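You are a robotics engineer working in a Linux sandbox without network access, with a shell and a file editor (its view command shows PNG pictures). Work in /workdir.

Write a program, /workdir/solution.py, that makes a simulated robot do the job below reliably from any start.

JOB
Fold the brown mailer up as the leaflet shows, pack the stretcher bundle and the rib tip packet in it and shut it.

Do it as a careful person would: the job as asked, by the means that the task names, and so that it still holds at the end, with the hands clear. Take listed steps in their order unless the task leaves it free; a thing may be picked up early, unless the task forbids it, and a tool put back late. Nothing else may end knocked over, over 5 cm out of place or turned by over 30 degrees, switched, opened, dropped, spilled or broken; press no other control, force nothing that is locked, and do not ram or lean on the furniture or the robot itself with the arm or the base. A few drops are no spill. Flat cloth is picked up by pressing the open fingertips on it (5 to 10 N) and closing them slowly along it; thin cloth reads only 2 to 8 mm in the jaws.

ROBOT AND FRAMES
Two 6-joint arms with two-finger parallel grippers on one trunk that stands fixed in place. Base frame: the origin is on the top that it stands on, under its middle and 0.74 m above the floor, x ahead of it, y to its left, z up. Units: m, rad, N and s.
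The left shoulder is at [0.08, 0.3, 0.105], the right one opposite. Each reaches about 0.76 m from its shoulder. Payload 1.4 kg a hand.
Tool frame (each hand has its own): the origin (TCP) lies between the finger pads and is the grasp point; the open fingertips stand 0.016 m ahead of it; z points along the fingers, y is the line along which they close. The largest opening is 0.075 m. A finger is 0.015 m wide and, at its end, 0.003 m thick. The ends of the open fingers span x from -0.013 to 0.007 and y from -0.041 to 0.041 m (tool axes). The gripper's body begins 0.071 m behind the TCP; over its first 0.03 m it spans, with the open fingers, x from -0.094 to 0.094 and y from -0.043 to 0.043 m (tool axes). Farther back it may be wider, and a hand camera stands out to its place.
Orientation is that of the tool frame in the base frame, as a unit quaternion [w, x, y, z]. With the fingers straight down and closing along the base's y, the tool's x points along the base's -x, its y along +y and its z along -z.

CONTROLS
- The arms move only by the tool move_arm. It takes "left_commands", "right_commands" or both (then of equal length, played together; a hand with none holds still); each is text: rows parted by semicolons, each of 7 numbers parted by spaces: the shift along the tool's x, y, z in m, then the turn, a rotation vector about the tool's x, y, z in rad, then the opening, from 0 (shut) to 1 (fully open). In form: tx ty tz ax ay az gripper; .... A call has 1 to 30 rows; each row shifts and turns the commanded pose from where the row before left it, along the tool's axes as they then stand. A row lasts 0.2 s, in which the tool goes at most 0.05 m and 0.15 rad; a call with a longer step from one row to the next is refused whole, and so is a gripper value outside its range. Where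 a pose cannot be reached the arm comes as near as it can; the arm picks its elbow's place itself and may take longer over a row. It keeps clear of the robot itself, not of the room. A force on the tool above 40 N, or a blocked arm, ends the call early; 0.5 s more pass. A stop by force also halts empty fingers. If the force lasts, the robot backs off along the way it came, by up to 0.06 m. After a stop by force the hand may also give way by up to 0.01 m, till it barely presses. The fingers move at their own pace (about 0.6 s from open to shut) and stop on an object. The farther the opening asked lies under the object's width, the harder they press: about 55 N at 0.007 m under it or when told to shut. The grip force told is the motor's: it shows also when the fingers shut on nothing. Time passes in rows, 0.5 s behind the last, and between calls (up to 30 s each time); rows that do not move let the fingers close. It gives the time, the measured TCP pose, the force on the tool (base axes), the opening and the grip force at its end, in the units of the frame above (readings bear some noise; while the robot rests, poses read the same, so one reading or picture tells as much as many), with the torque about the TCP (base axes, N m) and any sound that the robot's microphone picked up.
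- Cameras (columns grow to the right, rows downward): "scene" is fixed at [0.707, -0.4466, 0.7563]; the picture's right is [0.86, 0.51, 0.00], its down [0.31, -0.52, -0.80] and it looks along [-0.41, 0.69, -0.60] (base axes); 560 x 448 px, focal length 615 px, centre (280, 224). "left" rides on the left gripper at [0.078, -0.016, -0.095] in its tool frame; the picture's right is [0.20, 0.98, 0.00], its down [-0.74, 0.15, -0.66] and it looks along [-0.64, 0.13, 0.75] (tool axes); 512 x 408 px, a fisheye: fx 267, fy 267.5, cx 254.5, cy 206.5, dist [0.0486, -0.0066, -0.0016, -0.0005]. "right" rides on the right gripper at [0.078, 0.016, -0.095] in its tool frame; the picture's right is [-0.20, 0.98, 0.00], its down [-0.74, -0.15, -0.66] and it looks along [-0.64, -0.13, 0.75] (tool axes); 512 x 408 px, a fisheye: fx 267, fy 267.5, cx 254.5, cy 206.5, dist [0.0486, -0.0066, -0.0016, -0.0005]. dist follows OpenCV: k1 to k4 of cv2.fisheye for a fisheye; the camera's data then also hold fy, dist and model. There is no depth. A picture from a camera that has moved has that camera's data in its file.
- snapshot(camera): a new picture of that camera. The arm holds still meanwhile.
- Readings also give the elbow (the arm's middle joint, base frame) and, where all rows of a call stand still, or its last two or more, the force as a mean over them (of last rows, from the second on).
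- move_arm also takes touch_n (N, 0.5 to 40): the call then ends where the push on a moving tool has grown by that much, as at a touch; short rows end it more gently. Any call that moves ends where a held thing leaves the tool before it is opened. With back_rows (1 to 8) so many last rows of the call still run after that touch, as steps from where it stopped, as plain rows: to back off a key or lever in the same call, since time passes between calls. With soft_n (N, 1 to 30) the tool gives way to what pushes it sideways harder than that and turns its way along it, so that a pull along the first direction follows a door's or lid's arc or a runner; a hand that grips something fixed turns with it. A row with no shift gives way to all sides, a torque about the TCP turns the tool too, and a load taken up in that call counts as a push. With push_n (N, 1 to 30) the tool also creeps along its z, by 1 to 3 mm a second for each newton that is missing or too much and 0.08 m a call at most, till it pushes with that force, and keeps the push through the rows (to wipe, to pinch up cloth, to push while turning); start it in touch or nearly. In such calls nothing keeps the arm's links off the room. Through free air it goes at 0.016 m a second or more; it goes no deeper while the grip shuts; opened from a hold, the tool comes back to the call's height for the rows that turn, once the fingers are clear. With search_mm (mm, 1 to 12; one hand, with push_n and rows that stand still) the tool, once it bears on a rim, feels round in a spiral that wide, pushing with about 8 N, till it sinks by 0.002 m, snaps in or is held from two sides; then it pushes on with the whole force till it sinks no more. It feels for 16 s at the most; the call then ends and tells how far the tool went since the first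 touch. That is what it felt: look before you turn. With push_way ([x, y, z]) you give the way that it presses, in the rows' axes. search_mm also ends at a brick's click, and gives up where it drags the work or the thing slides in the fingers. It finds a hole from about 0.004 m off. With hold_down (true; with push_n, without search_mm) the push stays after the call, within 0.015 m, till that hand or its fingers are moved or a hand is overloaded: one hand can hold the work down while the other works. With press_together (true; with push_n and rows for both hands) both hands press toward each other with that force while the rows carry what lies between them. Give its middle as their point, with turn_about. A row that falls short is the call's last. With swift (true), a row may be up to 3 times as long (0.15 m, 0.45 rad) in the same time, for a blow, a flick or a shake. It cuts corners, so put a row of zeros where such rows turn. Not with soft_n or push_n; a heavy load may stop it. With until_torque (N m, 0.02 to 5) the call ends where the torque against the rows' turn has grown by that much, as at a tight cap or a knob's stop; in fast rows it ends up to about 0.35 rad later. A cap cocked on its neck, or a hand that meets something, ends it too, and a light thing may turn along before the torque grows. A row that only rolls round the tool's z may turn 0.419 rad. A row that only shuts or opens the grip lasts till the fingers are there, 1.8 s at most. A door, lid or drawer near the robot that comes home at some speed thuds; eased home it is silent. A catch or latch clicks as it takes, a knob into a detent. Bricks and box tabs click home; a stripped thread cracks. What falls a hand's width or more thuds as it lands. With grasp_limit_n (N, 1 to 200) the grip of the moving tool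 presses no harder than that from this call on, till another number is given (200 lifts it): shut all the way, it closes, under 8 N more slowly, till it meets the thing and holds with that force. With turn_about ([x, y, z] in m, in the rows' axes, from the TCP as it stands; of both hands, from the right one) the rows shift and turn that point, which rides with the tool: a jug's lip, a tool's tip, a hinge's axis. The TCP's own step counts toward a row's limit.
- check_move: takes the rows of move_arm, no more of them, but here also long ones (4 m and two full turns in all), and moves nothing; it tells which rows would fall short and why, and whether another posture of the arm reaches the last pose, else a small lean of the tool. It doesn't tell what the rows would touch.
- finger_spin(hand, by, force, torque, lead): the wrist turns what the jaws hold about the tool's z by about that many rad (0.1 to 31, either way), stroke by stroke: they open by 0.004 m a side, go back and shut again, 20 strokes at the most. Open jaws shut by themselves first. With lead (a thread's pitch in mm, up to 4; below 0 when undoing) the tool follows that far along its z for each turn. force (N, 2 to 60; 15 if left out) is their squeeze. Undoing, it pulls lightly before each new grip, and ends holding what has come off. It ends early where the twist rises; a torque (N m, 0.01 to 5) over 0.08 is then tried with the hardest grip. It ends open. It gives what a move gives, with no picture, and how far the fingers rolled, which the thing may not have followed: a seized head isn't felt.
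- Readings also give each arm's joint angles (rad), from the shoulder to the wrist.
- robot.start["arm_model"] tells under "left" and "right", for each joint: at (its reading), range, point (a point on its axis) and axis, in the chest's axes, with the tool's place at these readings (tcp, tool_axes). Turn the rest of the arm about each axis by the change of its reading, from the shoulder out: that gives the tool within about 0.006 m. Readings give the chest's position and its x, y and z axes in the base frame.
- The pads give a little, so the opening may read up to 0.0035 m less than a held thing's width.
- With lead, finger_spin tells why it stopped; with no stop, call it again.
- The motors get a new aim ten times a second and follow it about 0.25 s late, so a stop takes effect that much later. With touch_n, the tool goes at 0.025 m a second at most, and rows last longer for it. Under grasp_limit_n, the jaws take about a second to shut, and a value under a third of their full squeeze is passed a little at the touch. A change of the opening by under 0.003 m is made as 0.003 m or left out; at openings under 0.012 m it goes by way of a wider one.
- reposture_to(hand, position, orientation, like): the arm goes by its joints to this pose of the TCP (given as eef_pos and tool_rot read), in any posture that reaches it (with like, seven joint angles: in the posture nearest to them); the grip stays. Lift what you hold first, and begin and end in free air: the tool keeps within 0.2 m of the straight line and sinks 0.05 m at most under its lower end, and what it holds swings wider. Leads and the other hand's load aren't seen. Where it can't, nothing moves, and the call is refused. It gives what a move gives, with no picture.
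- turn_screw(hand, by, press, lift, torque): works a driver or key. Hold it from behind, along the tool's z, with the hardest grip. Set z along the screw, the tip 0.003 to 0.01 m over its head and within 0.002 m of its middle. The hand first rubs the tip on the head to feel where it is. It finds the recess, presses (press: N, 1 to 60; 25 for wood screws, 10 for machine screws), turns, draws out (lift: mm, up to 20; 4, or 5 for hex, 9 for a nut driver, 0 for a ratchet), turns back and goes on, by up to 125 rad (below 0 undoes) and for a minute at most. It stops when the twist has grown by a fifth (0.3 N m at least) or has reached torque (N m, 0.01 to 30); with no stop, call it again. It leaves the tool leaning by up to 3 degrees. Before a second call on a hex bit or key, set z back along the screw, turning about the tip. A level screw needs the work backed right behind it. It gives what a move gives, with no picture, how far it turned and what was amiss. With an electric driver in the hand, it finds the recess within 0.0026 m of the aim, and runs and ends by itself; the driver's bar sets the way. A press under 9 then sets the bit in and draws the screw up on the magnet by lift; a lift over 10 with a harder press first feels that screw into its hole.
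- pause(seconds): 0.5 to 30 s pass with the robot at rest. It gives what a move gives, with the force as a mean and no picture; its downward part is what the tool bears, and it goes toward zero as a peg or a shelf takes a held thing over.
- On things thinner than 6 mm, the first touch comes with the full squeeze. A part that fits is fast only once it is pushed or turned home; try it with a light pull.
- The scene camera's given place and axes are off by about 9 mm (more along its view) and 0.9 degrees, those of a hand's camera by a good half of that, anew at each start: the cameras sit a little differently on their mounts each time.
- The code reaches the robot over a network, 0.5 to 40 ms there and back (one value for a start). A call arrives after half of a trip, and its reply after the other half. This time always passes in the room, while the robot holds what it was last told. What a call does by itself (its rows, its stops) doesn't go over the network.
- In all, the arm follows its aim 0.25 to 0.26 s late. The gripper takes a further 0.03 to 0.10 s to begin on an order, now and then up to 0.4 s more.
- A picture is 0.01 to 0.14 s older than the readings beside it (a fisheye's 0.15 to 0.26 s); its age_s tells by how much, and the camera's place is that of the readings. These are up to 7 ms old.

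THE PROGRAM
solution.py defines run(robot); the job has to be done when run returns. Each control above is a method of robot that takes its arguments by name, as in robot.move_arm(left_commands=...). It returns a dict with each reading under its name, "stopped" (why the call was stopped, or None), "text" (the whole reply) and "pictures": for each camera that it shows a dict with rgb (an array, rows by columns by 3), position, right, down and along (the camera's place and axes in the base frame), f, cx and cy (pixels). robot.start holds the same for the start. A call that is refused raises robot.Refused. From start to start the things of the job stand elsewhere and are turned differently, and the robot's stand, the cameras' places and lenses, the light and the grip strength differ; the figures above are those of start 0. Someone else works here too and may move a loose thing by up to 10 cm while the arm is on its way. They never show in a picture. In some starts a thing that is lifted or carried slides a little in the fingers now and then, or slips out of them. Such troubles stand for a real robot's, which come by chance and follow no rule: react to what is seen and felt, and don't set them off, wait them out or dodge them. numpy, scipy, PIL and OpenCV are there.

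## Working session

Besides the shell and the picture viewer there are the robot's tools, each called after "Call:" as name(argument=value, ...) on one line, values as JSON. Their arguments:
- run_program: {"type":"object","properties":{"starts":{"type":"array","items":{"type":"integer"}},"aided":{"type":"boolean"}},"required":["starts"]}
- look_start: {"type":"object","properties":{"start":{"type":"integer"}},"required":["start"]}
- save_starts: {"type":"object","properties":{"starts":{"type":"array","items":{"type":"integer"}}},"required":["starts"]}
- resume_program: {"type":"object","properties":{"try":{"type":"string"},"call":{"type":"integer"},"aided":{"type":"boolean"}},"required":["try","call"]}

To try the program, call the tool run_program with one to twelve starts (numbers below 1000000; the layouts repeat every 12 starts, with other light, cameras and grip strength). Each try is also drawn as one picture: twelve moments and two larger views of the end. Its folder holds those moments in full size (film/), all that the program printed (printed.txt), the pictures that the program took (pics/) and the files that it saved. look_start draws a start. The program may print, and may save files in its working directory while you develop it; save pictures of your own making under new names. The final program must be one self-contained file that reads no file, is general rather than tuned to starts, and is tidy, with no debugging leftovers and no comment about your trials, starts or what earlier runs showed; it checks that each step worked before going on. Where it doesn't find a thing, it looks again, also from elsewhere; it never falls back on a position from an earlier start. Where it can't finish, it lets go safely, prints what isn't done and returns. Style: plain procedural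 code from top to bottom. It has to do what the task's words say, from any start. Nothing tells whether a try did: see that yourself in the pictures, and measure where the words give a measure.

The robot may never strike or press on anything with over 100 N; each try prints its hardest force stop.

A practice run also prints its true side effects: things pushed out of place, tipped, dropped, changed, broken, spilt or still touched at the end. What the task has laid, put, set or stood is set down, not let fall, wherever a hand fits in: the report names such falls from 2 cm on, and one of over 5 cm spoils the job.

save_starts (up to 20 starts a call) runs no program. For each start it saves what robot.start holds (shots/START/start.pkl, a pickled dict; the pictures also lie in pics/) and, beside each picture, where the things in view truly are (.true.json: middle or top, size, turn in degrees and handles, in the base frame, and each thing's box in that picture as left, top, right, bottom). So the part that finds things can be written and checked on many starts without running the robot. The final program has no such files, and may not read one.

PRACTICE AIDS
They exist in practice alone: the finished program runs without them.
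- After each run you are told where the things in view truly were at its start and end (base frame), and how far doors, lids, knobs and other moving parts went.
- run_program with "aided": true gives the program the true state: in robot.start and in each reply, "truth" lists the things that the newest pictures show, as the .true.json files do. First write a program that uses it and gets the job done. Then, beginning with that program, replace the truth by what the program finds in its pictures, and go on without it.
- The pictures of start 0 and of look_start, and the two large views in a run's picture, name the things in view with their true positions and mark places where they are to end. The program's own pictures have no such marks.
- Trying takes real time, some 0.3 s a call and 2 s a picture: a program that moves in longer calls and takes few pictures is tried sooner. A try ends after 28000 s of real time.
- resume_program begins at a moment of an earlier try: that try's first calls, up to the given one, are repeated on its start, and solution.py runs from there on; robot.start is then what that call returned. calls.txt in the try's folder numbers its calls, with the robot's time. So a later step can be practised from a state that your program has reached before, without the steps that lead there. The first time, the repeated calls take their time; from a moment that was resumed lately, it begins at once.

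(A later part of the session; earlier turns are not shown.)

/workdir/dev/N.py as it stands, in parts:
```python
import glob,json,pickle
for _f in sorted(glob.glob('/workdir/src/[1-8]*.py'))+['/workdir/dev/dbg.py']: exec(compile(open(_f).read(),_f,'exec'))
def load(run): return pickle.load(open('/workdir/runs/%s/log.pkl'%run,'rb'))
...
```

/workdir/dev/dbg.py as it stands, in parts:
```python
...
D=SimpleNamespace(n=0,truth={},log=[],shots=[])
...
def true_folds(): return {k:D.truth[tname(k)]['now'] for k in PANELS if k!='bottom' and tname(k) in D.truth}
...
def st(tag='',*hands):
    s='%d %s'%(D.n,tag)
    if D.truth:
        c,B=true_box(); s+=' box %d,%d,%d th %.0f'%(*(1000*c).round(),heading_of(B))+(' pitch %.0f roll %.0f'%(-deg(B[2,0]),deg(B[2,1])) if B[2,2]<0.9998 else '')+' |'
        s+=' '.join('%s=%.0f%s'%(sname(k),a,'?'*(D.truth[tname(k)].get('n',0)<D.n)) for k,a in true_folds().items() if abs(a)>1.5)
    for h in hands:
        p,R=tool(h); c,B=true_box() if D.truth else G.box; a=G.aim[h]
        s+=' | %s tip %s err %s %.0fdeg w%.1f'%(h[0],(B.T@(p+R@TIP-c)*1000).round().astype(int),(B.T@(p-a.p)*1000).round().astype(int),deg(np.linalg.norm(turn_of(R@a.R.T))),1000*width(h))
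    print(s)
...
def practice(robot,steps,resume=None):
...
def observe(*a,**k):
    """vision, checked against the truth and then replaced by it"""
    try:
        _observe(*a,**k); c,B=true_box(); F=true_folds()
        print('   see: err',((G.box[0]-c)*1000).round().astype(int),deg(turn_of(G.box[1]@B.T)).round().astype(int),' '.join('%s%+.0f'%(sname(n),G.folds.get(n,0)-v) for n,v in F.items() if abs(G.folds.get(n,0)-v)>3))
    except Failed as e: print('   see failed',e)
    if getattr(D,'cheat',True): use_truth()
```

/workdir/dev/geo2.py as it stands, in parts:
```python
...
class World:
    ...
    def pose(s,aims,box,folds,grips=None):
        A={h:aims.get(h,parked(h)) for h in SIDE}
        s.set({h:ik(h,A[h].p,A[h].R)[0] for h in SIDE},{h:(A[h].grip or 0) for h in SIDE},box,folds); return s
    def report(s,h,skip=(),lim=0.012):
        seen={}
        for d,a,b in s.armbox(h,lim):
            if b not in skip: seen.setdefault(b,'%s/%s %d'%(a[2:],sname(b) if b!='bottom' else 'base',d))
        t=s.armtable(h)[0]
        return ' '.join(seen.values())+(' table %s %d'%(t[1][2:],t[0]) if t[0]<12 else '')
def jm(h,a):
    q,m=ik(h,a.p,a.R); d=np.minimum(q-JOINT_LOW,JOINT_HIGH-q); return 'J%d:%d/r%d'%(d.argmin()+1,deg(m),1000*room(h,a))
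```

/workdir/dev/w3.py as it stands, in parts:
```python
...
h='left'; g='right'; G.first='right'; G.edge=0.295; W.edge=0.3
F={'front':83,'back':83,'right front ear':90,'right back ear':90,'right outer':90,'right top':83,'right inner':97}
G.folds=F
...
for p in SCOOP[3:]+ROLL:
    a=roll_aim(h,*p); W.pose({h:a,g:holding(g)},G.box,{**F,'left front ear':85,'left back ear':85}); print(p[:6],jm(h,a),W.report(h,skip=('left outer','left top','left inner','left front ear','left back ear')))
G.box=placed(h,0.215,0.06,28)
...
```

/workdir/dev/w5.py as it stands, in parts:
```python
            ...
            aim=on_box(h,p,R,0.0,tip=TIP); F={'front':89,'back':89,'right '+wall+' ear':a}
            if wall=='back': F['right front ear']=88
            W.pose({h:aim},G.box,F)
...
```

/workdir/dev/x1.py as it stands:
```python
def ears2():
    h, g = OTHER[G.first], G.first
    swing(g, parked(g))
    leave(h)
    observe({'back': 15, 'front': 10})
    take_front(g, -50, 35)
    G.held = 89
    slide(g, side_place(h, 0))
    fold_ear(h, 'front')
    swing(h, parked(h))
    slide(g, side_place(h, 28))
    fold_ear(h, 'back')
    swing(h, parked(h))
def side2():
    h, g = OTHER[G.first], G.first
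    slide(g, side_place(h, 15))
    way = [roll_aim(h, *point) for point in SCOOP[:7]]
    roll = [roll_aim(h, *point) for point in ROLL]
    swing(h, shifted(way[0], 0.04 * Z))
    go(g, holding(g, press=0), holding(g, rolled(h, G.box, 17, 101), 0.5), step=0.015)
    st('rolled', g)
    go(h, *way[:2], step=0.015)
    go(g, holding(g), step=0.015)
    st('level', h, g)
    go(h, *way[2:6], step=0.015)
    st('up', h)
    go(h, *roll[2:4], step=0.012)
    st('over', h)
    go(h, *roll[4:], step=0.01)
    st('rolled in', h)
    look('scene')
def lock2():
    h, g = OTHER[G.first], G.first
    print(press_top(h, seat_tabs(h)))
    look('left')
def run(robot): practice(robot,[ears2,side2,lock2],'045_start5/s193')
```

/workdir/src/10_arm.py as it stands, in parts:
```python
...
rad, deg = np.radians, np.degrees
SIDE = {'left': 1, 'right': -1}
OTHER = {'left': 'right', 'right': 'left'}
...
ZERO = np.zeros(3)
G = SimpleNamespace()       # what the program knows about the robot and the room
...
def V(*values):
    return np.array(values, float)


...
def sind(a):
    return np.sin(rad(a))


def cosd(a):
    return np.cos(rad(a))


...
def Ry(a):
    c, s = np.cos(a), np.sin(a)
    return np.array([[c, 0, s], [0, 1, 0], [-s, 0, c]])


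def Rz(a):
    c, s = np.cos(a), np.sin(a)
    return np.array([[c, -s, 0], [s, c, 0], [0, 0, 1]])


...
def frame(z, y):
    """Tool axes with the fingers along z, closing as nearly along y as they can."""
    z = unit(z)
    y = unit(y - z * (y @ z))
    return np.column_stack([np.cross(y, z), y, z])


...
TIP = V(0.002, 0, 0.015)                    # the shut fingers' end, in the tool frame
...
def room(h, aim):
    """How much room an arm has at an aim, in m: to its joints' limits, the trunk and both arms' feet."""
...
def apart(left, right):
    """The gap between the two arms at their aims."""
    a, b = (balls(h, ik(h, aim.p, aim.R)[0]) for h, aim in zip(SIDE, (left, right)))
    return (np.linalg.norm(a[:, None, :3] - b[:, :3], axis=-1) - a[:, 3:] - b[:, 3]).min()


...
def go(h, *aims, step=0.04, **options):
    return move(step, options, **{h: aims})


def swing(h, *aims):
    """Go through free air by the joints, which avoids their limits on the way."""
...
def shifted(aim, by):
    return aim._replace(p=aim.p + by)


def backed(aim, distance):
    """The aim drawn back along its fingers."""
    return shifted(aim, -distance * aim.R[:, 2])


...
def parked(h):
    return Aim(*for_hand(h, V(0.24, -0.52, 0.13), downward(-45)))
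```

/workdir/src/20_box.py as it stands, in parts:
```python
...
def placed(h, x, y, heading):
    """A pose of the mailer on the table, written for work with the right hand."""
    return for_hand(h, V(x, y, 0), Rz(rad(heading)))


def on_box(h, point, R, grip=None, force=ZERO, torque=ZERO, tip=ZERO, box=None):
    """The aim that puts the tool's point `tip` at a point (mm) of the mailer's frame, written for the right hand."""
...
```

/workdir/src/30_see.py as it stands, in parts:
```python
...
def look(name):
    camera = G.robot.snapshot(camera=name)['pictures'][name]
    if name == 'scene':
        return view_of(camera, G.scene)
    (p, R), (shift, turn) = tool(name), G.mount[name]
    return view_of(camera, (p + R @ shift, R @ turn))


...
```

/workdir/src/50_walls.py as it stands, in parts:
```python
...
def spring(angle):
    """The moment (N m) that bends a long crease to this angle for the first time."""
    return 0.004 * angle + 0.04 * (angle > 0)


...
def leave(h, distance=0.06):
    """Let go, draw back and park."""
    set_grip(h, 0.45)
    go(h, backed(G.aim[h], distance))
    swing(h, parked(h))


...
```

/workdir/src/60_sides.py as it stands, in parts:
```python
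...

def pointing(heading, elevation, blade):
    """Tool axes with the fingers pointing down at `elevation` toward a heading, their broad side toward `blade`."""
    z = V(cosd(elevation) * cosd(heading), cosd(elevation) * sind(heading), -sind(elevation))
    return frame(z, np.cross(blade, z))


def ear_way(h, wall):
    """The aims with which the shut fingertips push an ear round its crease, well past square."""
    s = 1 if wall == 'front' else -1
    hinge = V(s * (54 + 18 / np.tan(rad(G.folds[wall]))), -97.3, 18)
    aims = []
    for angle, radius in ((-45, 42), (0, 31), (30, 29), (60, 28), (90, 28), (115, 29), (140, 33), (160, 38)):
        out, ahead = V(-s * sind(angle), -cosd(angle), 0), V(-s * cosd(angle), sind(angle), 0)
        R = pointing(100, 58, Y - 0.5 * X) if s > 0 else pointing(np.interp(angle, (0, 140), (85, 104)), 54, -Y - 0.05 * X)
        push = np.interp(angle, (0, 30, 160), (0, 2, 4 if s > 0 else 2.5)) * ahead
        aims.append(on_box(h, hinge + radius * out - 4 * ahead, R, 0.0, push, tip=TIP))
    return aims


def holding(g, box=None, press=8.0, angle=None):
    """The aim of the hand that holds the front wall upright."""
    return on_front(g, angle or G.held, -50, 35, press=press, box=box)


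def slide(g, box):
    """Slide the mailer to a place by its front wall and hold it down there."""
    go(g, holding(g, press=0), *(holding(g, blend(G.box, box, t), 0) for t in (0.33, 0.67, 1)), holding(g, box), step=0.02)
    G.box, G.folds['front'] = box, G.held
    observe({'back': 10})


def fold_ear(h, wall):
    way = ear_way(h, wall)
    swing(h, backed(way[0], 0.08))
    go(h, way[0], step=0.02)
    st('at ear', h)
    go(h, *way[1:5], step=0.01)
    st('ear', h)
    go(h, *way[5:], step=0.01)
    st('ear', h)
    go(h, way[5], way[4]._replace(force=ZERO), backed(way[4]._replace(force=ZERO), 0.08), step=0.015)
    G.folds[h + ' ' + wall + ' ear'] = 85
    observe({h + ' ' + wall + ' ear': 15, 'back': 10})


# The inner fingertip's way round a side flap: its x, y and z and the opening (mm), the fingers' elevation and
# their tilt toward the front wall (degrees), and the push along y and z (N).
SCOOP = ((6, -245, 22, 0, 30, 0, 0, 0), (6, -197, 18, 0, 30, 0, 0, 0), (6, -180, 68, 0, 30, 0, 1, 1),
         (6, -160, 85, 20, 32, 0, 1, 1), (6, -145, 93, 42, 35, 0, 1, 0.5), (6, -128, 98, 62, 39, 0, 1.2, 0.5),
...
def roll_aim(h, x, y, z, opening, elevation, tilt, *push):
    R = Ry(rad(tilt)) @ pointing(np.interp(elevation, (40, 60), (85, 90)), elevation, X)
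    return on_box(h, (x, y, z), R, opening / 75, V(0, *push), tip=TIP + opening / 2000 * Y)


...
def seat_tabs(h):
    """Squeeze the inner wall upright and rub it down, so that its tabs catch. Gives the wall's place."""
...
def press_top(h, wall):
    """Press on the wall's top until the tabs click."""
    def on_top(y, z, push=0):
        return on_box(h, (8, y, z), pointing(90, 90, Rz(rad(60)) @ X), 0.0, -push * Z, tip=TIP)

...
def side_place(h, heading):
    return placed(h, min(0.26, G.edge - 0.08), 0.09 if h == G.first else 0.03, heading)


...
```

```bash
cd /workdir && python3 - <<'E'
s=open('src/60_sides.py').read()
a=s.index('def ear_way'); b=s.index('def holding')
s=s[:a]+'''def ear_way(h, wall):
    """The aims with which the shut fingertips push an ear round its crease, nearly flat against its wall."""
    s, height = (1, 28) if wall == 'front' else (-1, 23)
    R = pointing(80, 40, Z) if s > 0 else pointing(135, 55, V(-0.3, -1, 0))
    hinge = V(s * (54 + height / np.tan(rad(G.folds[wall]))), -97.3, height)
    aims = []
    for angle, radius in ((-40, 46), (0, 35), (30, 34), (60, 34), (90, 34), (115, 34), (140, 34), (158, 34), (172, 34)):
        out, ahead = V(-s * sind(angle), -cosd(angle), 0), V(-s * cosd(angle), sind(angle), 0)
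        aims.append(on_box(h, hinge + radius * out - 4 * ahead, R, 0.0, 8.5 * spring(max(angle, 0)) * ahead, tip=TIP))
    return aims


'''+s[b:]
open('src/60_sides.py','w').write(s)
s=open('dev/x1.py').read()
s=s.replace("side_place(h, 0)","side_place(h, 15)").replace("    swing(h, parked(h))\n    slide(g, side_place(h, 28))\n","")
open('dev/x1.py','w').write(s)
E
cat > dev/w4.py <<'E'
from geo2 import *
W=World()
h='left'; g='right'; G.first='right'; G.edge=0.295; W.edge=0.3; G.held=89
F={'front':89,'back':88,'right front ear':90,'right back ear':90,'right outer':90,'right top':83,'right inner':97}
G.folds=F; G.box=placed(h,0.215,0.03,15)
for wall in ('front','back'):
    way=ear_way(h,wall)
    for a,an in zip([backed(way[0],0.08)]+way+[backed(way[4],0.08)],(0,0,0,30,60,90,115,140,158,172,88)):
        W.pose({h:a,g:holding(g)},G.box,{**F,'left '+wall+' ear':an,**({'left front ear':88} if wall=='back' else {})}); print(wall,an,jm(h,a),int(1000*apart(a,holding(g))),W.report(h))
E
cd dev; python3 w4.py
```

```text
front 0 J4:33/r146 173 
front 0 J5:41/r143 110 
front 0 J5:41/r114 111 f0-/Lfe -5
front 30 J3:40/r96 109 f0-/Lfe -3
front 60 J3:37/r81 100 f0-/Lfe -2
front 90 J3:36/r75 85 f0+/Lfe -2
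front 115 J3:36/r78 71 f0+/Lfe -2
front 140 J3:38/r88 56 f0+/Lfe -2
front 158 J3:40/r97 48 f0+/Lfe -2 f1+/fw 8
front 172 J3:42/r106 44 f0+/Lfe -2 f1+/fw 0
front 88 J5:39/r70 150 
back 0 J4:3/r13 121 
back 0 J6:2/r11 92 f1-/Lbe 6 plate/Llw 12
back 0 J6:4/r19 86 f0+/Lbe -11 plate/Llw 6
back 30 J6:4/r18 80 f0-/Lbe -8
back 60 J6:2/r9 68 f0-/Lbe -3
back 90 J6:-1/r-5 52 f0+/Lbe -3
back 115 J6:-4/r-19 37 f0+/Lbe -2 f1-/Lfe 7
back 140 J6:-7/r-33 24 f0+/Lbe -1 plate/Llw 5
back 158 J6:-9/r-43 19 plate/Llw -5 f0+/Lbe 0 f0+/bw 9
back 172 J6:-11/r-49 17 plate/Llw -14 f0+/Lbe -1 f0+/bw 1 plate/l 9
back 88 J4:3/r13 96 
```

```bash
cd /workdir && python3 - <<'E'
s=open('src/60_sides.py').read()
a=s.index('def pointing'); b=s.index('def ear_way')
s=s[:a]+'''def pointing(heading, elevation, roll):
    """Tool axes with the fingers pointing down at `elevation` toward a heading, their broad side `roll` right of up."""
    z = V(cosd(elevation) * cosd(heading), cosd(elevation) * sind(heading), -sind(elevation))
    right = V(sind(heading), -cosd(heading), 0)
    return frame(z, np.cross(cosd(roll) * np.cross(right, z) + sind(roll) * right, z))


'''+s[b:]
s=s.replace("pointing(80, 40, Z) if s > 0 else pointing(135, 55, V(-0.3, -1, 0))","pointing(78, 40, 0) if s > 0 else pointing(140, 54, -155)")
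s=s.replace("(85, 90)), elevation, X)","(85, 90)), elevation, 90)").replace("pointing(90, 90, Rz(rad(60)) @ X)","pointing(90, 90, 30)")
open('src/60_sides.py','w').write(s)
E
cd dev; python3 w4.py
```

```text
front 0 J4:36/r137 172 
front 0 J5:41/r137 110 
front 0 J5:42/r108 111 f0-/Lfe -6
front 30 J3:39/r90 109 f0-/Lfe -3
front 60 J3:36/r75 100 f0-/Lfe -3
front 90 J3:34/r69 85 f0+/Lfe -2
front 115 J3:35/r72 71 f0+/Lfe -2
front 140 J3:37/r82 56 f0+/Lfe -2
front 158 J3:39/r92 48 f0+/Lfe -2 f1+/fw 9
front 172 J3:40/r101 44 f0+/Lfe -2 f1+/fw 1
front 88 J5:40/r61 150 
back 0 J4:3/r17 142 
back 0 J4:23/r78 121 cam/Llw -4 cam/l 1 f1-/Lbe 4 cam/lt 9
back 0 J4:21/r92 108 f0+/Lbe -9
back 30 J4:19/r86 97 f0-/Lbe -7
back 60 J4:19/r83 81 f0-/Lbe -3
back 90 J4:19/r85 63 f0-/Lbe -3 f1-/Lfe 11
back 115 J4:20/r90 50 f0+/Lbe -2 f1-/Lfe 3
back 140 J4:22/r97 43 f0+/Lbe -2 f1-/Lfe 1 plate/fw 9
back 158 J4:23/r104 42 f0+/Lbe -2 f1-/Lfe 2 plate/fw 10 f0+/bw 12
back 172 J4:24/r108 44 f0+/Lbe -1 f0+/bw 4 plate/Lfe 5 plate/Llw 10
back 88 J4:0/r1 102 
```

```bash
cd /workdir && python3 - <<'E'
s=open('src/60_sides.py').read()
s=s.replace("((-40, 46), (0, 35)","((-26, 42), (0, 35)")
a=s.index('def fold_ear'); b=s.index('# The inner fingertip')
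s=s[:a]+'''def fold_ear(h, wall):
    way = ear_way(h, wall)
    clear = G.box[1] @ V(0, 0.07 * SIDE[h], 0.025)
    swing(h, shifted(way[0], clear))
    go(h, way[0], step=0.02)
    st('at ear', h)
    go(h, *way[1:5], step=0.01)
    st('ear', h)
    go(h, *way[5:], step=0.01)
    st('ear', h)
    square = way[4]._replace(force=ZERO)
    go(h, way[6]._replace(force=way[6].force / 2), square, shifted(square, clear), step=0.015)
    G.folds[h + ' ' + wall + ' ear'] = 85
    observe({h + ' ' + wall + ' ear': 15, 'back': 10})


'''+s[b:]
open('src/60_sides.py','w').write(s)
s=open('dev/w4.py').read()
s=s.replace("[backed(way[0],0.08)]+way+[backed(way[4],0.08)]","[shifted(way[0],G.box[1]@V(0,.07,.025))]+way[:2]+[shifted(way[4],G.box[1]@V(0,.07,.025))]").replace("(0,0,0,30,60,90,115,140,158,172,88)","(0,0,0,88)")
open('dev/w4.py','w').write(s)
s=open('dev/x1.py').read()
s=s.replace("[ears2,side2,lock2]","[ears2,side2]")
open('dev/x1.py','w').write(s)
s=open('dev/dbg.py').read()
s=s.replace("for k,a in true_folds().items() if abs(a)>1.5)","for k,a in true_folds().items() if abs(a)>1.5 and not any(k.startswith(q) and 'wing' not in k for q in getattr(D,'quiet',())))")
open('dev/dbg.py','w').write(s)
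E
echo "D.quiet=['right']" >> dev/x1.py; dev/mk dev/x1.py; cd dev; python3 w4.py
```

```text
front 0 J6:36/r144 183 
front 0 J5:41/r126 112 f0-/Lfe 12
front 0 J5:42/r108 111 f0-/Lfe -6
front 88 J5:39/r77 154 
back 0 J4:11/r49 181 
back 0 J4:22/r87 118 f1-/Lbe -1 cam/Llw 7 cam/l 9
back 0 J4:21/r92 108 f0+/Lbe -9
back 88 J4:9/r42 133 
```

Call:
resume_program(try="045_start5", call=193, aided=true)

```text
start 5: the program ran to its end; ended at 485 s after 33 calls; force stops 0; side effects: spares box front is still touched; spares box flap is still touched; spares box right side is still touched; spares box right inner is still touched; picture: runs/048_start5/film.png
truly, at the start (base frame, m): brown mailer middle [0.166, 0.118, 0.002], turned 87.0 degrees; stretcher bundle middle [0.071, 0.634, 0.018], turned 77.0 degrees; brown mailer inside top [0.162, 0.118, 0.003], turned 87.0 degrees; rib tip packet middle [0.034, 0.496, 0.019], turned -12.0 degrees; brown mailer right front ear middle [0.258, 0.234, 0.002], turned to -0.0 degrees (shut 90.0, open 0.0); brown mailer right inner wall middle [0.178, 0.319, 0.002], turned to 0.0 degrees (shut 90.0, open 0.0); brown mailer right wall top middle [0.176, 0.285, 0.002], turned to 0.0 degrees (shut 90.0, open 0.0); brown mailer right outer wall middle [0.174, 0.25, 0.002], turned to -0.0 degrees (shut 90.0, open 0.0); brown mailer front wall middle [0.251, 0.113, 0.002], turned to 0.0 degrees (shut 90.0, open 0.0); brown mailer right back ear middle [0.09, 0.244, 0.002], turned to 0.0 degrees (shut 90.0, open 0.0); brown mailer left inner wall middle [0.154, -0.084, 0.002], turned to 0.0 degrees (shut 90.0, open 0.0); brown mailer left front ear middle [0.243, -0.008, 0.002], turned to -0.0 degrees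 (shut 90.0, open 0.0); brown mailer left wall top middle [0.156, -0.049, 0.002], turned to 0.0 degrees (shut 90.0, open 0.0); brown mailer back wall middle [0.081, 0.123, 0.002], turned to -0.0 degrees (shut 90.0, open 0.0); brown mailer left outer wall middle [0.158, -0.015, 0.002], turned to -0.0 degrees (shut 90.0, open 0.0); brown mailer right lid wing middle [0.004, 0.24, 0.002], turned to 0.0 degrees (shut 90.0, open 0.0)
truly, at the end (base frame, m): brown mailer middle [0.238, -0.026, 0.002], turned 77.0 degrees; stretcher bundle middle [0.071, 0.634, 0.018], turned 77.0 degrees; brown mailer inside top [0.234, -0.025, 0.003], turned 77.0 degrees; rib tip packet middle [0.034, 0.496, 0.019], turned -12.0 degrees; brown mailer right wall top middle [0.26, 0.069, 0.065], turned to 78.8 degrees (shut 90.0, open 0.0); brown mailer right inner wall middle [0.258, 0.059, 0.036], turned to 88.4 degrees (shut 90.0, open 0.0); brown mailer right outer wall middle [0.261, 0.072, 0.033], turned to 90.4 degrees (shut 90.0, open 0.0); brown mailer right front ear middle [0.289, 0.062, 0.032], turned to 90.6 degrees (shut 90.0, open 0.0); brown mailer right back ear middle [0.23, 0.076, 0.032], turned to 90.4 degrees (shut 90.0, open 0.0); brown mailer left front ear middle [0.245, -0.127, 0.032], turned to 89.5 degrees (shut 90.0, open 0.0); brown mailer front wall middle [0.291, -0.038, 0.033], turned to 90.1 degrees (shut 90.0, open 0.0); brown mailer left inner wall middle [0.217, -0.117, 0.034], turned to 96.8 degrees (shut 90.0, open 0.0); brown mailer left wall top middle [0.216, -0.121, 0.065], turned to 82.5 degrees (shut 90.0, open 0.0); brown mailer left outer wall middle [0.215, -0.124, 0.033], turned to 89.6 degrees (shut 90.0, open 0.0); brown mailer left back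 ear middle [0.186, -0.114, 0.032], turned to 89.5 degrees (shut 90.0, open 0.0); brown mailer right lid wing middle [0.201, 0.099, 0.117], turned to -1.1 degrees (shut 90.0, open 0.0)
truly, parts that move: brown mailer right front ear turns from 90 (shut) to 0 (open) degrees: -0 at the start, -6.2 to 172 on the way, 90.6 at the end; brown mailer right inner wall turns from 90 (shut) to 0 (open) degrees: 0 at the start, 0 to 88.4 on the way, 88.4 at the end; brown mailer right wall top turns from 90 (shut) to 0 (open) degrees: 0 at the start, 0 to 78.9 on the way, 78.8 at the end; brown mailer right outer wall turns from 90 (shut) to 0 (open) degrees: -0 at the start, -0 to 90.4 on the way, 90.4 at the end; brown mailer front wall turns from 90 (shut) to 0 (open) degrees: 0 at the start, 0 to 90.9 on the way, 90.1 at the end; brown mailer right back ear turns from 90 (shut) to 0 (open) degrees: 0 at the start, -1.9 to 172 on the way, 90.4 at the end; brown mailer left inner wall turns from 90 (shut) to 0 (open) degrees: 0 at the start, 0 to 96.8 on the way, 96.8 at the end; brown mailer left front ear turns from 90 (shut) to 0 (open) degrees: -0 at the start, -0 to 89.5 on the way, 89.5 at the end
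   see: err [2 0 1] [-1  0  2] fw-7 Rfe-6 Rbe-7 Row-43 Rwt-54 Riw-95
201 front taken box 264,25,0 th -26 |fw=88 bw=87 Lfe=-6 | r tip [ 54 -42  38] err [3 1 6] 1deg w2.4
   see: err [2 1 0] [0 0 1] 
205 at ear box 222,-22,0 th -15 |fw=90 bw=88 Lfe=-6 | l tip [ 76 135  28] err [ 1  0 -1] 0deg w0.0
206 ear box 219,-23,0 th -13 |fw=90 bw=88? Lfe=96 | l tip [ 31 102  29] err [ 5 -1  1] 1deg w0.0
207 ear box 231,-26,0 th -17 |fw=90 bw=88 Lfe=172 | l tip [44 69 35] err [11  1  7] 4deg w0.0
   see: err [2 1 0] [0 0 1] Lfe-6
211 at ear box 230,-27,0 th -16 |fw=91 bw=88? Lfe=91 Lbe=-2 | l tip [-73 145  28] err [0 9 5] 1deg w0.0
212 ear box 230,-27,0 th -16 |fw=91 bw=88? Lfe=91 Lbe=91 | l tip [-19 102  26] err [-1 -1  3] 1deg w0.0
213 ear box 225,-28,0 th -14 |fw=91 bw=89 Lfe=91 Lbe=172 | l tip [-51  75  25] err [-13   4   1] 4deg w0.0
   see: err [2 1 0] [0 0 1] 
216 == ears2 done box 225,-28,0 th -14 |fw=91 bw=89 Lfe=91 Lbe=90
   see: err [2 2 0] [0 0 1] 
220 rolled box 227,-25,27 th -13 pitch 1 roll 15 |fw=91 bw=89 Lfe=91? Lbe=89? | r tip [ 55 -48  35] err [2 0 0] 1deg w2.4
222 level box 227,-22,0 th -13 |fw=91 bw=89 Lfe=91 Lbe=89 Low=13 Lwt=8 Liw=7 | l tip [  9 196  15] err [ 0  2 -2] 1deg w0.0 | r tip [ 53 -47  34] err [-1  0  2] 1deg w2.4
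223 up box 227,-22,0 th -13 |fw=90 bw=89? Lfe=91 Lbe=89 Low=75 Lwt=6 Liw=5 | l tip [  7 142  77] err [ 1 -2  3] 2deg w61.9
224 over box 227,-22,0 th -13 |fw=90 bw=89? Lfe=91 Lbe=90 Low=90 Lwt=30 Liw=13 | l tip [  5 102  76] err [ 2  5 -1] 1deg w61.6
225 rolled in box 227,-23,0 th -13 |fw=90 bw=89? Lfe=91 Lbe=90 Low=90 Lwt=79 Liw=88 | l tip [ 7 94 35] err [3 1 8] 1deg w15.0
226 == side2 done box 227,-23,0 th -13 |fw=90 bw=89? Lfe=91 Lbe=90 Low=90 Lwt=79 Liw=88
```

```bash
cd /workdir
cat > dev/x1.py <<'E'
def lock2():
    h, g = OTHER[G.first], G.first
    leave(g)
    print(press_top(h, seat_tabs(h)))
    look('left')
    swing(h, parked(h))
    look('scene')
def run(robot): practice(robot,[lock2],'048_start5/s226')
D.quiet=['right']
E
dev/mk dev/x1.py
```

```text
(no output)
```

Call:
resume_program(try="048_start5", call=226, aided=true)

```text
start 5: the program ran to its end; ended at 516 s after 19 calls; force stops 0; side effects: none; picture: runs/049_start5/film.png
truly, at the start (base frame, m): brown mailer middle [0.166, 0.118, 0.002], turned 87.0 degrees; stretcher bundle middle [0.071, 0.634, 0.018], turned 77.0 degrees; brown mailer inside top [0.162, 0.118, 0.003], turned 87.0 degrees; rib tip packet middle [0.034, 0.496, 0.019], turned -12.0 degrees; brown mailer right front ear middle [0.258, 0.234, 0.002], turned to -0.0 degrees (shut 90.0, open 0.0); brown mailer right inner wall middle [0.178, 0.319, 0.002], turned to 0.0 degrees (shut 90.0, open 0.0); brown mailer right wall top middle [0.176, 0.285, 0.002], turned to 0.0 degrees (shut 90.0, open 0.0); brown mailer right outer wall middle [0.174, 0.25, 0.002], turned to -0.0 degrees (shut 90.0, open 0.0); brown mailer front wall middle [0.251, 0.113, 0.002], turned to 0.0 degrees (shut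 90.0, open 0.0); brown mailer right back ear middle [0.09, 0.244, 0.002], turned to 0.0 degrees (shut 90.0, open 0.0); brown mailer left inner wall middle [0.154, -0.084, 0.002], turned to 0.0 degrees (shut 90.0, open 0.0); brown mailer left front ear middle [0.243, -0.008, 0.002], turned to -0.0 degrees (shut 90.0, open 0.0); brown mailer left wall top middle [0.156, -0.049, 0.002], turned to 0.0 degrees (shut 90.0, open 0.0); brown mailer back wall middle [0.081, 0.123, 0.002], turned to -0.0 degrees (shut 90.0, open 0.0); brown mailer left outer wall middle [0.158, -0.015, 0.002], turned to -0.0 degrees (shut 90.0, open 0.0); brown mailer right lid wing middle [0.004, 0.24, 0.002], turned to 0.0 degrees (shut 90.0, open 0.0)
truly, at the end (base frame, m): brown mailer middle [0.231, -0.033, 0.002], turned 80.0 degrees; stretcher bundle middle [0.071, 0.634, 0.018], turned 77.0 degrees; brown mailer inside top [0.227, -0.033, 0.003], turned 80.0 degrees; rib tip packet middle [0.034, 0.496, 0.019], turned -12.0 degrees; goods board middle [0.059, 0.59, 0.005], turned -15.0 degrees; brown mailer left lid wing middle [0.155, -0.134, 0.117], turned to 0.4 degrees (shut 90.0, open 0.0); brown mailer left wall top middle [0.213, -0.129, 0.065], turned to 82.2 degrees (shut 90.0, open 0.0); brown mailer left front ear middle [0.243, -0.135, 0.032], turned to 89.5 degrees (shut 90.0, open 0.0); brown mailer left outer wall middle [0.213, -0.133, 0.033], turned to 89.6 degrees (shut 90.0, open 0.0); brown mailer left inner wall middle [0.214, -0.126, 0.034], turned to 97.0 degrees (shut 90.0, open 0.0); brown mailer left back ear middle [0.183, -0.124, 0.032], turned to 89.5 degrees (shut 90.0, open 0.0); brown mailer right lid wing middle [0.195, 0.088, 0.117], turned to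 -1.2 degrees (shut 90.0, open 0.0)
truly, parts that move: brown mailer right front ear turns from 90 (shut) to 0 (open) degrees: -0 at the start, -6.2 to 172 on the way, 89.5 at the end; brown mailer right inner wall turns from 90 (shut) to 0 (open) degrees: 0 at the start, 0 to 109.5 on the way, 87 at the end; brown mailer right wall top turns from 90 (shut) to 0 (open) degrees: 0 at the start, 0 to 93.5 on the way, 92.3 at the end; brown mailer right outer wall turns from 90 (shut) to 0 (open) degrees: -0 at the start, -0 to 90.4 on the way, 89.6 at the end; brown mailer front wall turns from 90 (shut) to 0 (open) degrees: 0 at the start, 0 to 90.9 on the way, 89.3 at the end; brown mailer right back ear turns from 90 (shut) to 0 (open) degrees: 0 at the start, -1.5 to 172 on the way, 89.5 at the end; brown mailer left inner wall turns from 90 (shut) to 0 (open) degrees: 0 at the start, 0 to 97 on the way, 97 at the end; brown mailer left front ear turns from 90 (shut) to 0 (open) degrees: -0 at the start, -0 to 89.5 on the way, 89.5 at the end
230 squeezed box 222,-32,3 th -14 pitch 0 roll -1 |fw=90 bw=87 l=-4 Lfe=90 Lbe=90 Low=90 Lwt=71 Liw=109 | l tip [ 6 98 34] err [ 1 -5  8] 2deg w8.4
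  ! 232 heard click, click
232 rubbed box 223,-32,2 th -13 pitch 0 roll -1 |fw=90 bw=87 l=-5 Lfe=90 Lbe=90 Low=90 Lwt=82 Liw=99 | l tip [ 6 99 28] err [ 1 -4  1] 2deg w9.5
234 eased box 225,-32,0 th -13 |fw=89 bw=88 l=-6 Lfe=90 Lbe=90 Low=90 Lwt=82 Liw=98 | l tip [ 5 98 30] err [ 1 -4  3] 2deg w10.1
235 opened box 223,-35,0 th -14 |fw=89 bw=88 l=-6 Lfe=90 Lbe=90 Low=90 Lwt=82 Liw=98 | l tip [  5 102  29] err [ 2 -4  2] 2deg w22.4
238 touch box 220,-31,0 th -11 |fw=89 bw=89 Lfe=90 Lbe=90 Low=90 Lwt=82 Liw=98 | l tip [17 96 65] err [-1 -2  4] 1deg w0.0
239 press box 220,-31,0 th -11 |fw=89 bw=89 Lfe=90 Lbe=90 Low=90 Lwt=90 Liw=90 | l tip [16 94 62] err [-2 -4 -1] 1deg w0.0
240 press box 220,-31,0 th -11 |fw=89 bw=89 Lfe=90 Lbe=90 Low=90 Lwt=92 Liw=88 | l tip [16 94 61] err [-2 -4 -2] 1deg w0.0
241 press box 220,-31,0 th -11 |fw=89 bw=89 Lfe=90 Lbe=90 Low=90 Lwt=94 Liw=87 | l tip [14 95 56] err [-3 -3 -7] 1deg w0.0
False
245 == lock2 done box 220,-30,0 th -10 |fw=89? bw=89? Lfe=90? Lbe=90? Low=90? Lwt=92? Liw=87?
```

View /workdir/runs/049_start5/film.png

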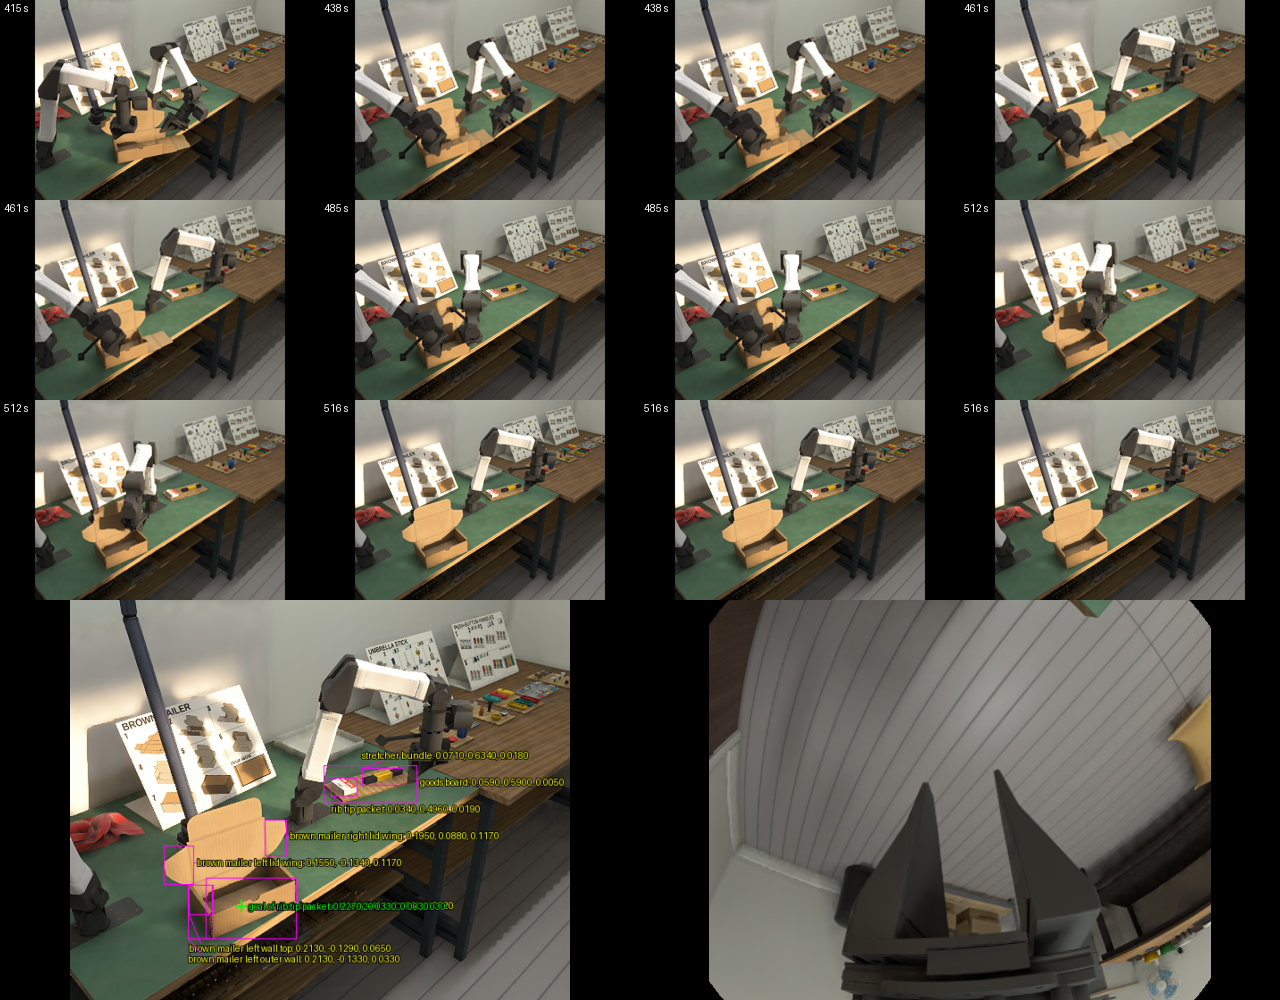

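```bash
cd /workdir && ls runs/049_start5/pics start0/pics; python3 - <<'E'
import json,glob
for f in glob.glob('shots/5/pics/*scene*.true.json'):
    for t in json.load(open(f)):
        if 'mailer ' not in t['name'] or 'lid' in t['name'] or 'tuck' in t['name'] or 'inside' in t['name']: print(t)
E
```

```text
runs/049_start5/pics:
273_scene.json
273_scene.png
291_left.json
291_left.png
293_scene.json
293_scene.png

start0/pics:
000_left.json
000_left.png
000_right.json
000_right.png
000_scene.json
000_scene.pngTraceback (most recent call last):
  File "<stdin>", line 4, in <module>
TypeError: string indices must be integers, not 'str'
```

```bash
cd /workdir && ls pics | head -60; python3 - <<'E'
import json,glob
for f in glob.glob('shots/5/pics/*scene*.true.json'):
    d=json.load(open(f)); print(type(d), list(d)[:5])
    for t in d['things'] if 'things' in d else list(d.values())[0]:
        if 'mailer ' not in t['name'] or 'lid' in t['name'] or 'tuck' in t['name'] or 'inside' in t['name']: print(t)
E
```

```text
leaf.png
m.png
sc0.png
sc1.png
sc2.png
tops.png
<class 'dict'> ['time_s', 'things']
{'name': 'brown mailer', 'centre': [0.166, 0.118, 0.002], 'size': [0.201, 0.108, 0.003], 'yaw': 87.0, 'tilt': 0, 'foot_top_z': [0.0, 0.003], 'box': [179, 267, 283, 327]}
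{'name': 'stretcher bundle', 'centre': [0.071, 0.634, 0.018], 'size': [0.144, 0.022, 0.018], 'yaw': 77.0, 'tilt': 0, 'foot_top_z': [0.009, 0.027], 'box': [327, 188, 373, 207]}
{'name': 'brown mailer inside', 'top': [0.162, 0.118, 0.003], 'size': [0.157, 0.081], 'yaw': 87.0}
{'name': 'rib tip packet', 'centre': [0.034, 0.496, 0.019], 'size': [0.07, 0.045, 0.019], 'yaw': -12.0, 'tilt': 0, 'foot_top_z': [0.009, 0.028], 'box': [292, 199, 321, 219]}
{'name': 'brown mailer right lid wing', 'centre': [0.004, 0.24, 0.002], 'handles': [[-0.005, 0.264, 0.002]], 'moves': 'turns', 'axis': [1.0, -0.06, 0.0], 'pivot': [0.004, 0.217, 0.002], 'now': 0.0, 'shut_open': [90.0, 0.0], 'box': [209, 236, 238, 257]}
```

View /workdir/pics/leaf.png

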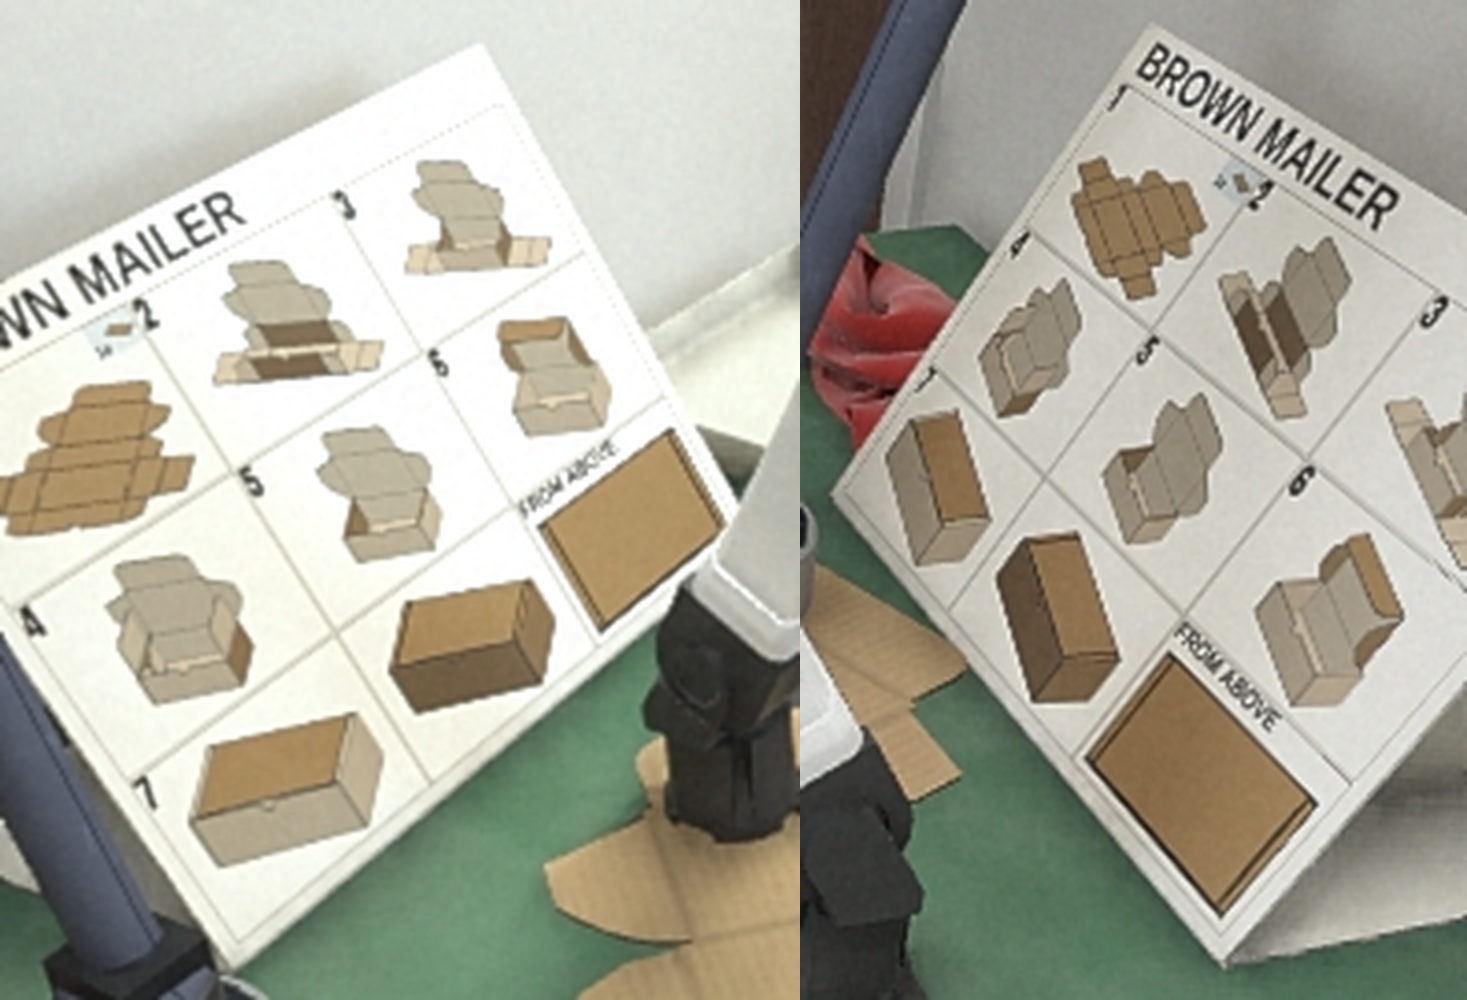

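```bash
cd /workdir
cat > src/80_lid.py <<'E'
# ---------------------------------------------------------------- the lid

def on_lid(h, grip=None, press=0.0):
    """The aim that pinches the upright lid across its flat wing."""
    return on_box(h, (-54, -64, 106), pointing(90, 6, 0), grip, -press * Z, tip=TIP)


def by_front_finger(h, point, opening, R, push=ZERO):
    """The aim that puts the fingertip nearer to the front wall at a point (mm)."""
    ahead = np.sign(R[0, 1]) * Y
    return on_box(h, point, R, opening / 75, push, tip=TIP + opening / 2000 * ahead)


def tuck_way(h):
    """One finger pushes the tuck flap over, the other comes up behind the lid, and they press it flat."""
    aims = []
    for angle, opening in ((-22, 50), (0, 50), (25, 55), (50, 66), (75, 70), (100, 66), (120, 55), (140, 38), (160, 21), (176, 0)):
        out, ahead = V(sind(angle), 0, cosd(angle)), V(cosd(angle), 0, -sind(angle))
        push = 20 * spring(max(angle, 0)) * ahead * [angle < 130, 1, 1]
        aims.append(by_front_finger(h, V(-54, -48, 169.5) + 44 * out - 4 * ahead, opening, pointing(90, 35, 0), push))
    return aims


def wing_way(h):
    """The same for a wing."""
    aims = []
    for angle, opening in ((-28, 45), (0, 45), (25, 50), (50, 60), (75, 66), (100, 62), (120, 50), (140, 35), (160, 19), (175, 0)):
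        out, ahead = V(sind(angle), -cosd(angle), 0), V(cosd(angle), sind(angle), 0)
        push = 13 * spring(max(angle, 0)) * ahead * [angle < 130, 1, 1]
        aims.append(by_front_finger(h, V(-54, -89.4, 114) + 38 * out - 3 * ahead, opening, pointing(90, 10, 0), push))
    return aims


def wedging(h, lid, tuck):
    """The aim with one fingertip on the lid and one on the tuck flap, each at its angle."""
    up, down = V(sind(lid), 0, cosd(lid)), V(sind(lid + tuck), 0, cosd(lid + tuck))
    crease = V(-54, -15, 64.5) + 105 * up
    rear, front = crease - 36 * up - 1.5 * np.cross(Y, up), crease + 36 * down - 1.5 * np.cross(Y, down)
    R = Ry(rad(lid + tuck / 2 - 90)) @ pointing(90, 50, 0)
    return by_front_finger(h, front, np.linalg.norm(front - rear), R)
E
cat > dev/w7.py <<'E'
from geo2 import *
W=World()
h='right'; g='left'; G.first='right'; G.edge=0.295; W.edge=0.3
F0={'front':90,'back':90}
for s in SIDE: F0.update({s+' front ear':90,s+' back ear':90,s+' outer':90,s+' top':85,s+' inner':95})
G.folds=F0
if __name__=='__main__':
  for x in (0.24,0.27,0.30):
    for y in (0,0.04,0.08):
        out=[]
        for th in (-10,0,10,20):
            G.box=placed(h,x,y,th); T=tuck_way(h); Wh=wing_way(h); Wg=wing_way(g); C=[wedging(h,L,112) for L in (0,30,50,68)]
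            out.append('th%d hold%d t%d wh%d wg%d c%d'%(th,1000*min(room(g,on_lid(g)),room(g,backed(on_lid(g),0.09))),1000*min(room(h,a) for a in T),1000*min(room(h,a) for a in Wh),1000*min(room(g,a) for a in Wg),1000*min(room(h,a) for a in C)))
        print(x,y,' | '.join(out))
E
cd dev; python3 w7.py
```

```text
0.24 0 th-10 hold-201 t-38 wh-134 wg-106 c15 | th0 hold-164 t-41 wh-88 wg-88 c16 | th10 hold-97 t-23 wh-106 wg-134 c0 | th20 hold-118 t15 wh-170 wg-136 c-8
0.24 0.04 th-10 hold-228 t0 wh-132 wg-192 c12 | th0 hold-223 t-7 wh-110 wg-165 c29 | th10 hold-222 t2 wh-28 wg-112 c38 | th20 hold-241 t30 wh-88 wg-136 c-7
0.24 0.08 th-10 hold-241 t32 wh-97 wg-223 c6 | th0 hold-240 t28 wh-88 wg-221 c23 | th10 hold-243 t33 wh-47 wg-229 c46 | th20 hold-253 t54 wh34 wg-265 c-15
0.27 0 th-10 hold-196 t-25 wh-136 wg-102 c45 | th0 hold-142 t-20 wh-50 wg-50 c24 | th10 hold-73 t3 wh-102 wg-136 c12 | th20 hold-112 t47 wh-169 wg-132 c-42
0.27 0.04 th-10 hold-223 t9 wh-115 wg-181 c41 | th0 hold-212 t9 wh-81 wg-136 c62 | th10 hold-195 t24 wh16 wg-80 c29 | th20 hold-166 t58 wh-100 wg-136 c-49
0.27 0.08 th-10 hold-237 t46 wh-83 wg-214 c33 | th0 hold-233 t42 wh-64 wg-204 c52 | th10 hold-231 t52 wh-15 wg-193 c30 | th20 hold-235 t78 wh34 wg-192 c-96
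0.3 0 th-10 hold-191 t-7 wh-107 wg-98 c53 | th0 hold-123 t3 wh-15 wg-15 c36 | th10 hold-47 t32 wh-98 wg-107 c-12 | th20 hold-131 t32 wh-168 wg-133 c-88
0.3 0.04 th-10 hold-219 t24 wh-92 wg-172 c70 | th0 hold-201 t28 wh-50 wg-112 c71 | th10 hold-163 t49 wh34 wg-66 c-9 | th20 hold-90 t79 wh-109 wg-131 c-123
0.3 0.08 th-10 hold-233 t59 wh-65 wg-206 c57 | th0 hold-226 t59 wh-39 wg-187 c76 | th10 hold-218 t73 wh17 wg-150 c-22 | th20 hold-209 t104 wh10 wg-92 c-116
```

```bash
cd /workdir/dev && cat > w8.py <<'E'
from w7 import *
G.held=90
def fork(h,psi,el,y=-55,d=38):
    out=V(sind(psi),0,cosd(psi))
    return on_box(h,V(-54,y,169.5)+d*out,Ry(rad(psi))@pointing(90,el,0),0.0,tip=TIP)
if __name__=='__main__':
  for el in (0,20,40):
    for top in (60,90,115):
        res=[]
        for x in (0.215,0.26,0.3):
          best=[]
          for y in np.arange(-0.04,0.181,0.03):
            for th in range(-70,41,10):
                G.box=placed(h,x,y,th); A=[fork(h,p,el) for p in np.linspace(0,top,4)]+[backed(fork(h,0,el),0.05)]
                r=min(room(h,a) for a in A)
                if r<0: continue
                H=holding(g); best.append((int(1000*min(r,room(g,H),min(apart(H,a) for a in A)+0.015)),round(y,2),th,int(1000*r)))
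          res.append((x,[tuple(map(float,b)) for b in sorted(best,reverse=True)[:2]]))
        print('el',el,'top',top,res)
E
python3 w8.py
```

```text
el 0 top 60 [(0.215, [(23.0, 0.17, 10.0, 23.0), (13.0, 0.11, 20.0, 25.0)]), (0.26, [(57.0, 0.17, 20.0, 62.0), (54.0, 0.17, 10.0, 54.0)]), (0.3, [(85.0, 0.17, 10.0, 85.0), (68.0, 0.14, 10.0, 68.0)])]
el 0 top 90 [(0.215, [(23.0, 0.17, 10.0, 23.0), (13.0, 0.11, 20.0, 25.0)]), (0.26, [(57.0, 0.17, 20.0, 62.0), (54.0, 0.17, 10.0, 54.0)]), (0.3, [(85.0, 0.17, 10.0, 85.0), (68.0, 0.14, 10.0, 68.0)])]
el 0 top 115 [(0.215, [(12.0, 0.17, 20.0, 12.0), (12.0, 0.17, 10.0, 12.0)]), (0.26, [(12.0, 0.17, 20.0, 12.0), (12.0, 0.17, 10.0, 12.0)]), (0.3, [(12.0, 0.17, 20.0, 12.0), (12.0, 0.17, 10.0, 12.0)])]
el 20 top 60 [(0.215, [(40.0, 0.17, 10.0, 51.0), (30.0, 0.17, 0.0, 30.0)]), (0.26, [(67.0, 0.17, 10.0, 67.0), (56.0, 0.14, 10.0, 56.0)]), (0.3, [(79.0, 0.17, 0.0, 79.0), (61.0, 0.17, -10.0, 61.0)])]
el 20 top 90 [(0.215, [(40.0, 0.17, 10.0, 51.0), (30.0, 0.17, 0.0, 30.0)]), (0.26, [(53.0, 0.17, 0.0, 53.0), (42.0, 0.17, -10.0, 42.0)]), (0.3, [(71.0, 0.17, 0.0, 71.0), (61.0, 0.17, -10.0, 61.0)])]
el 20 top 115 [(0.215, []), (0.26, []), (0.3, [])]
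el 40 top 60 [(0.215, [(66.0, 0.14, 0.0, 66.0), (64.0, 0.17, 0.0, 64.0)]), (0.26, [(78.0, 0.17, 0.0, 80.0), (78.0, 0.14, -10.0, 80.0)]), (0.3, [(78.0, 0.17, -10.0, 98.0), (78.0, 0.14, -10.0, 90.0)])]
el 40 top 90 [(0.215, [(43.0, 0.14, -10.0, 43.0), (39.0, 0.17, -10.0, 39.0)]), (0.26, [(58.0, 0.14, -20.0, 58.0), (57.0, 0.11, -20.0, 57.0)]), (0.3, [(59.0, 0.14, -20.0, 67.0), (59.0, 0.11, -30.0, 70.0)])]
el 40 top 115 [(0.215, []), (0.26, []), (0.3, [])]
```

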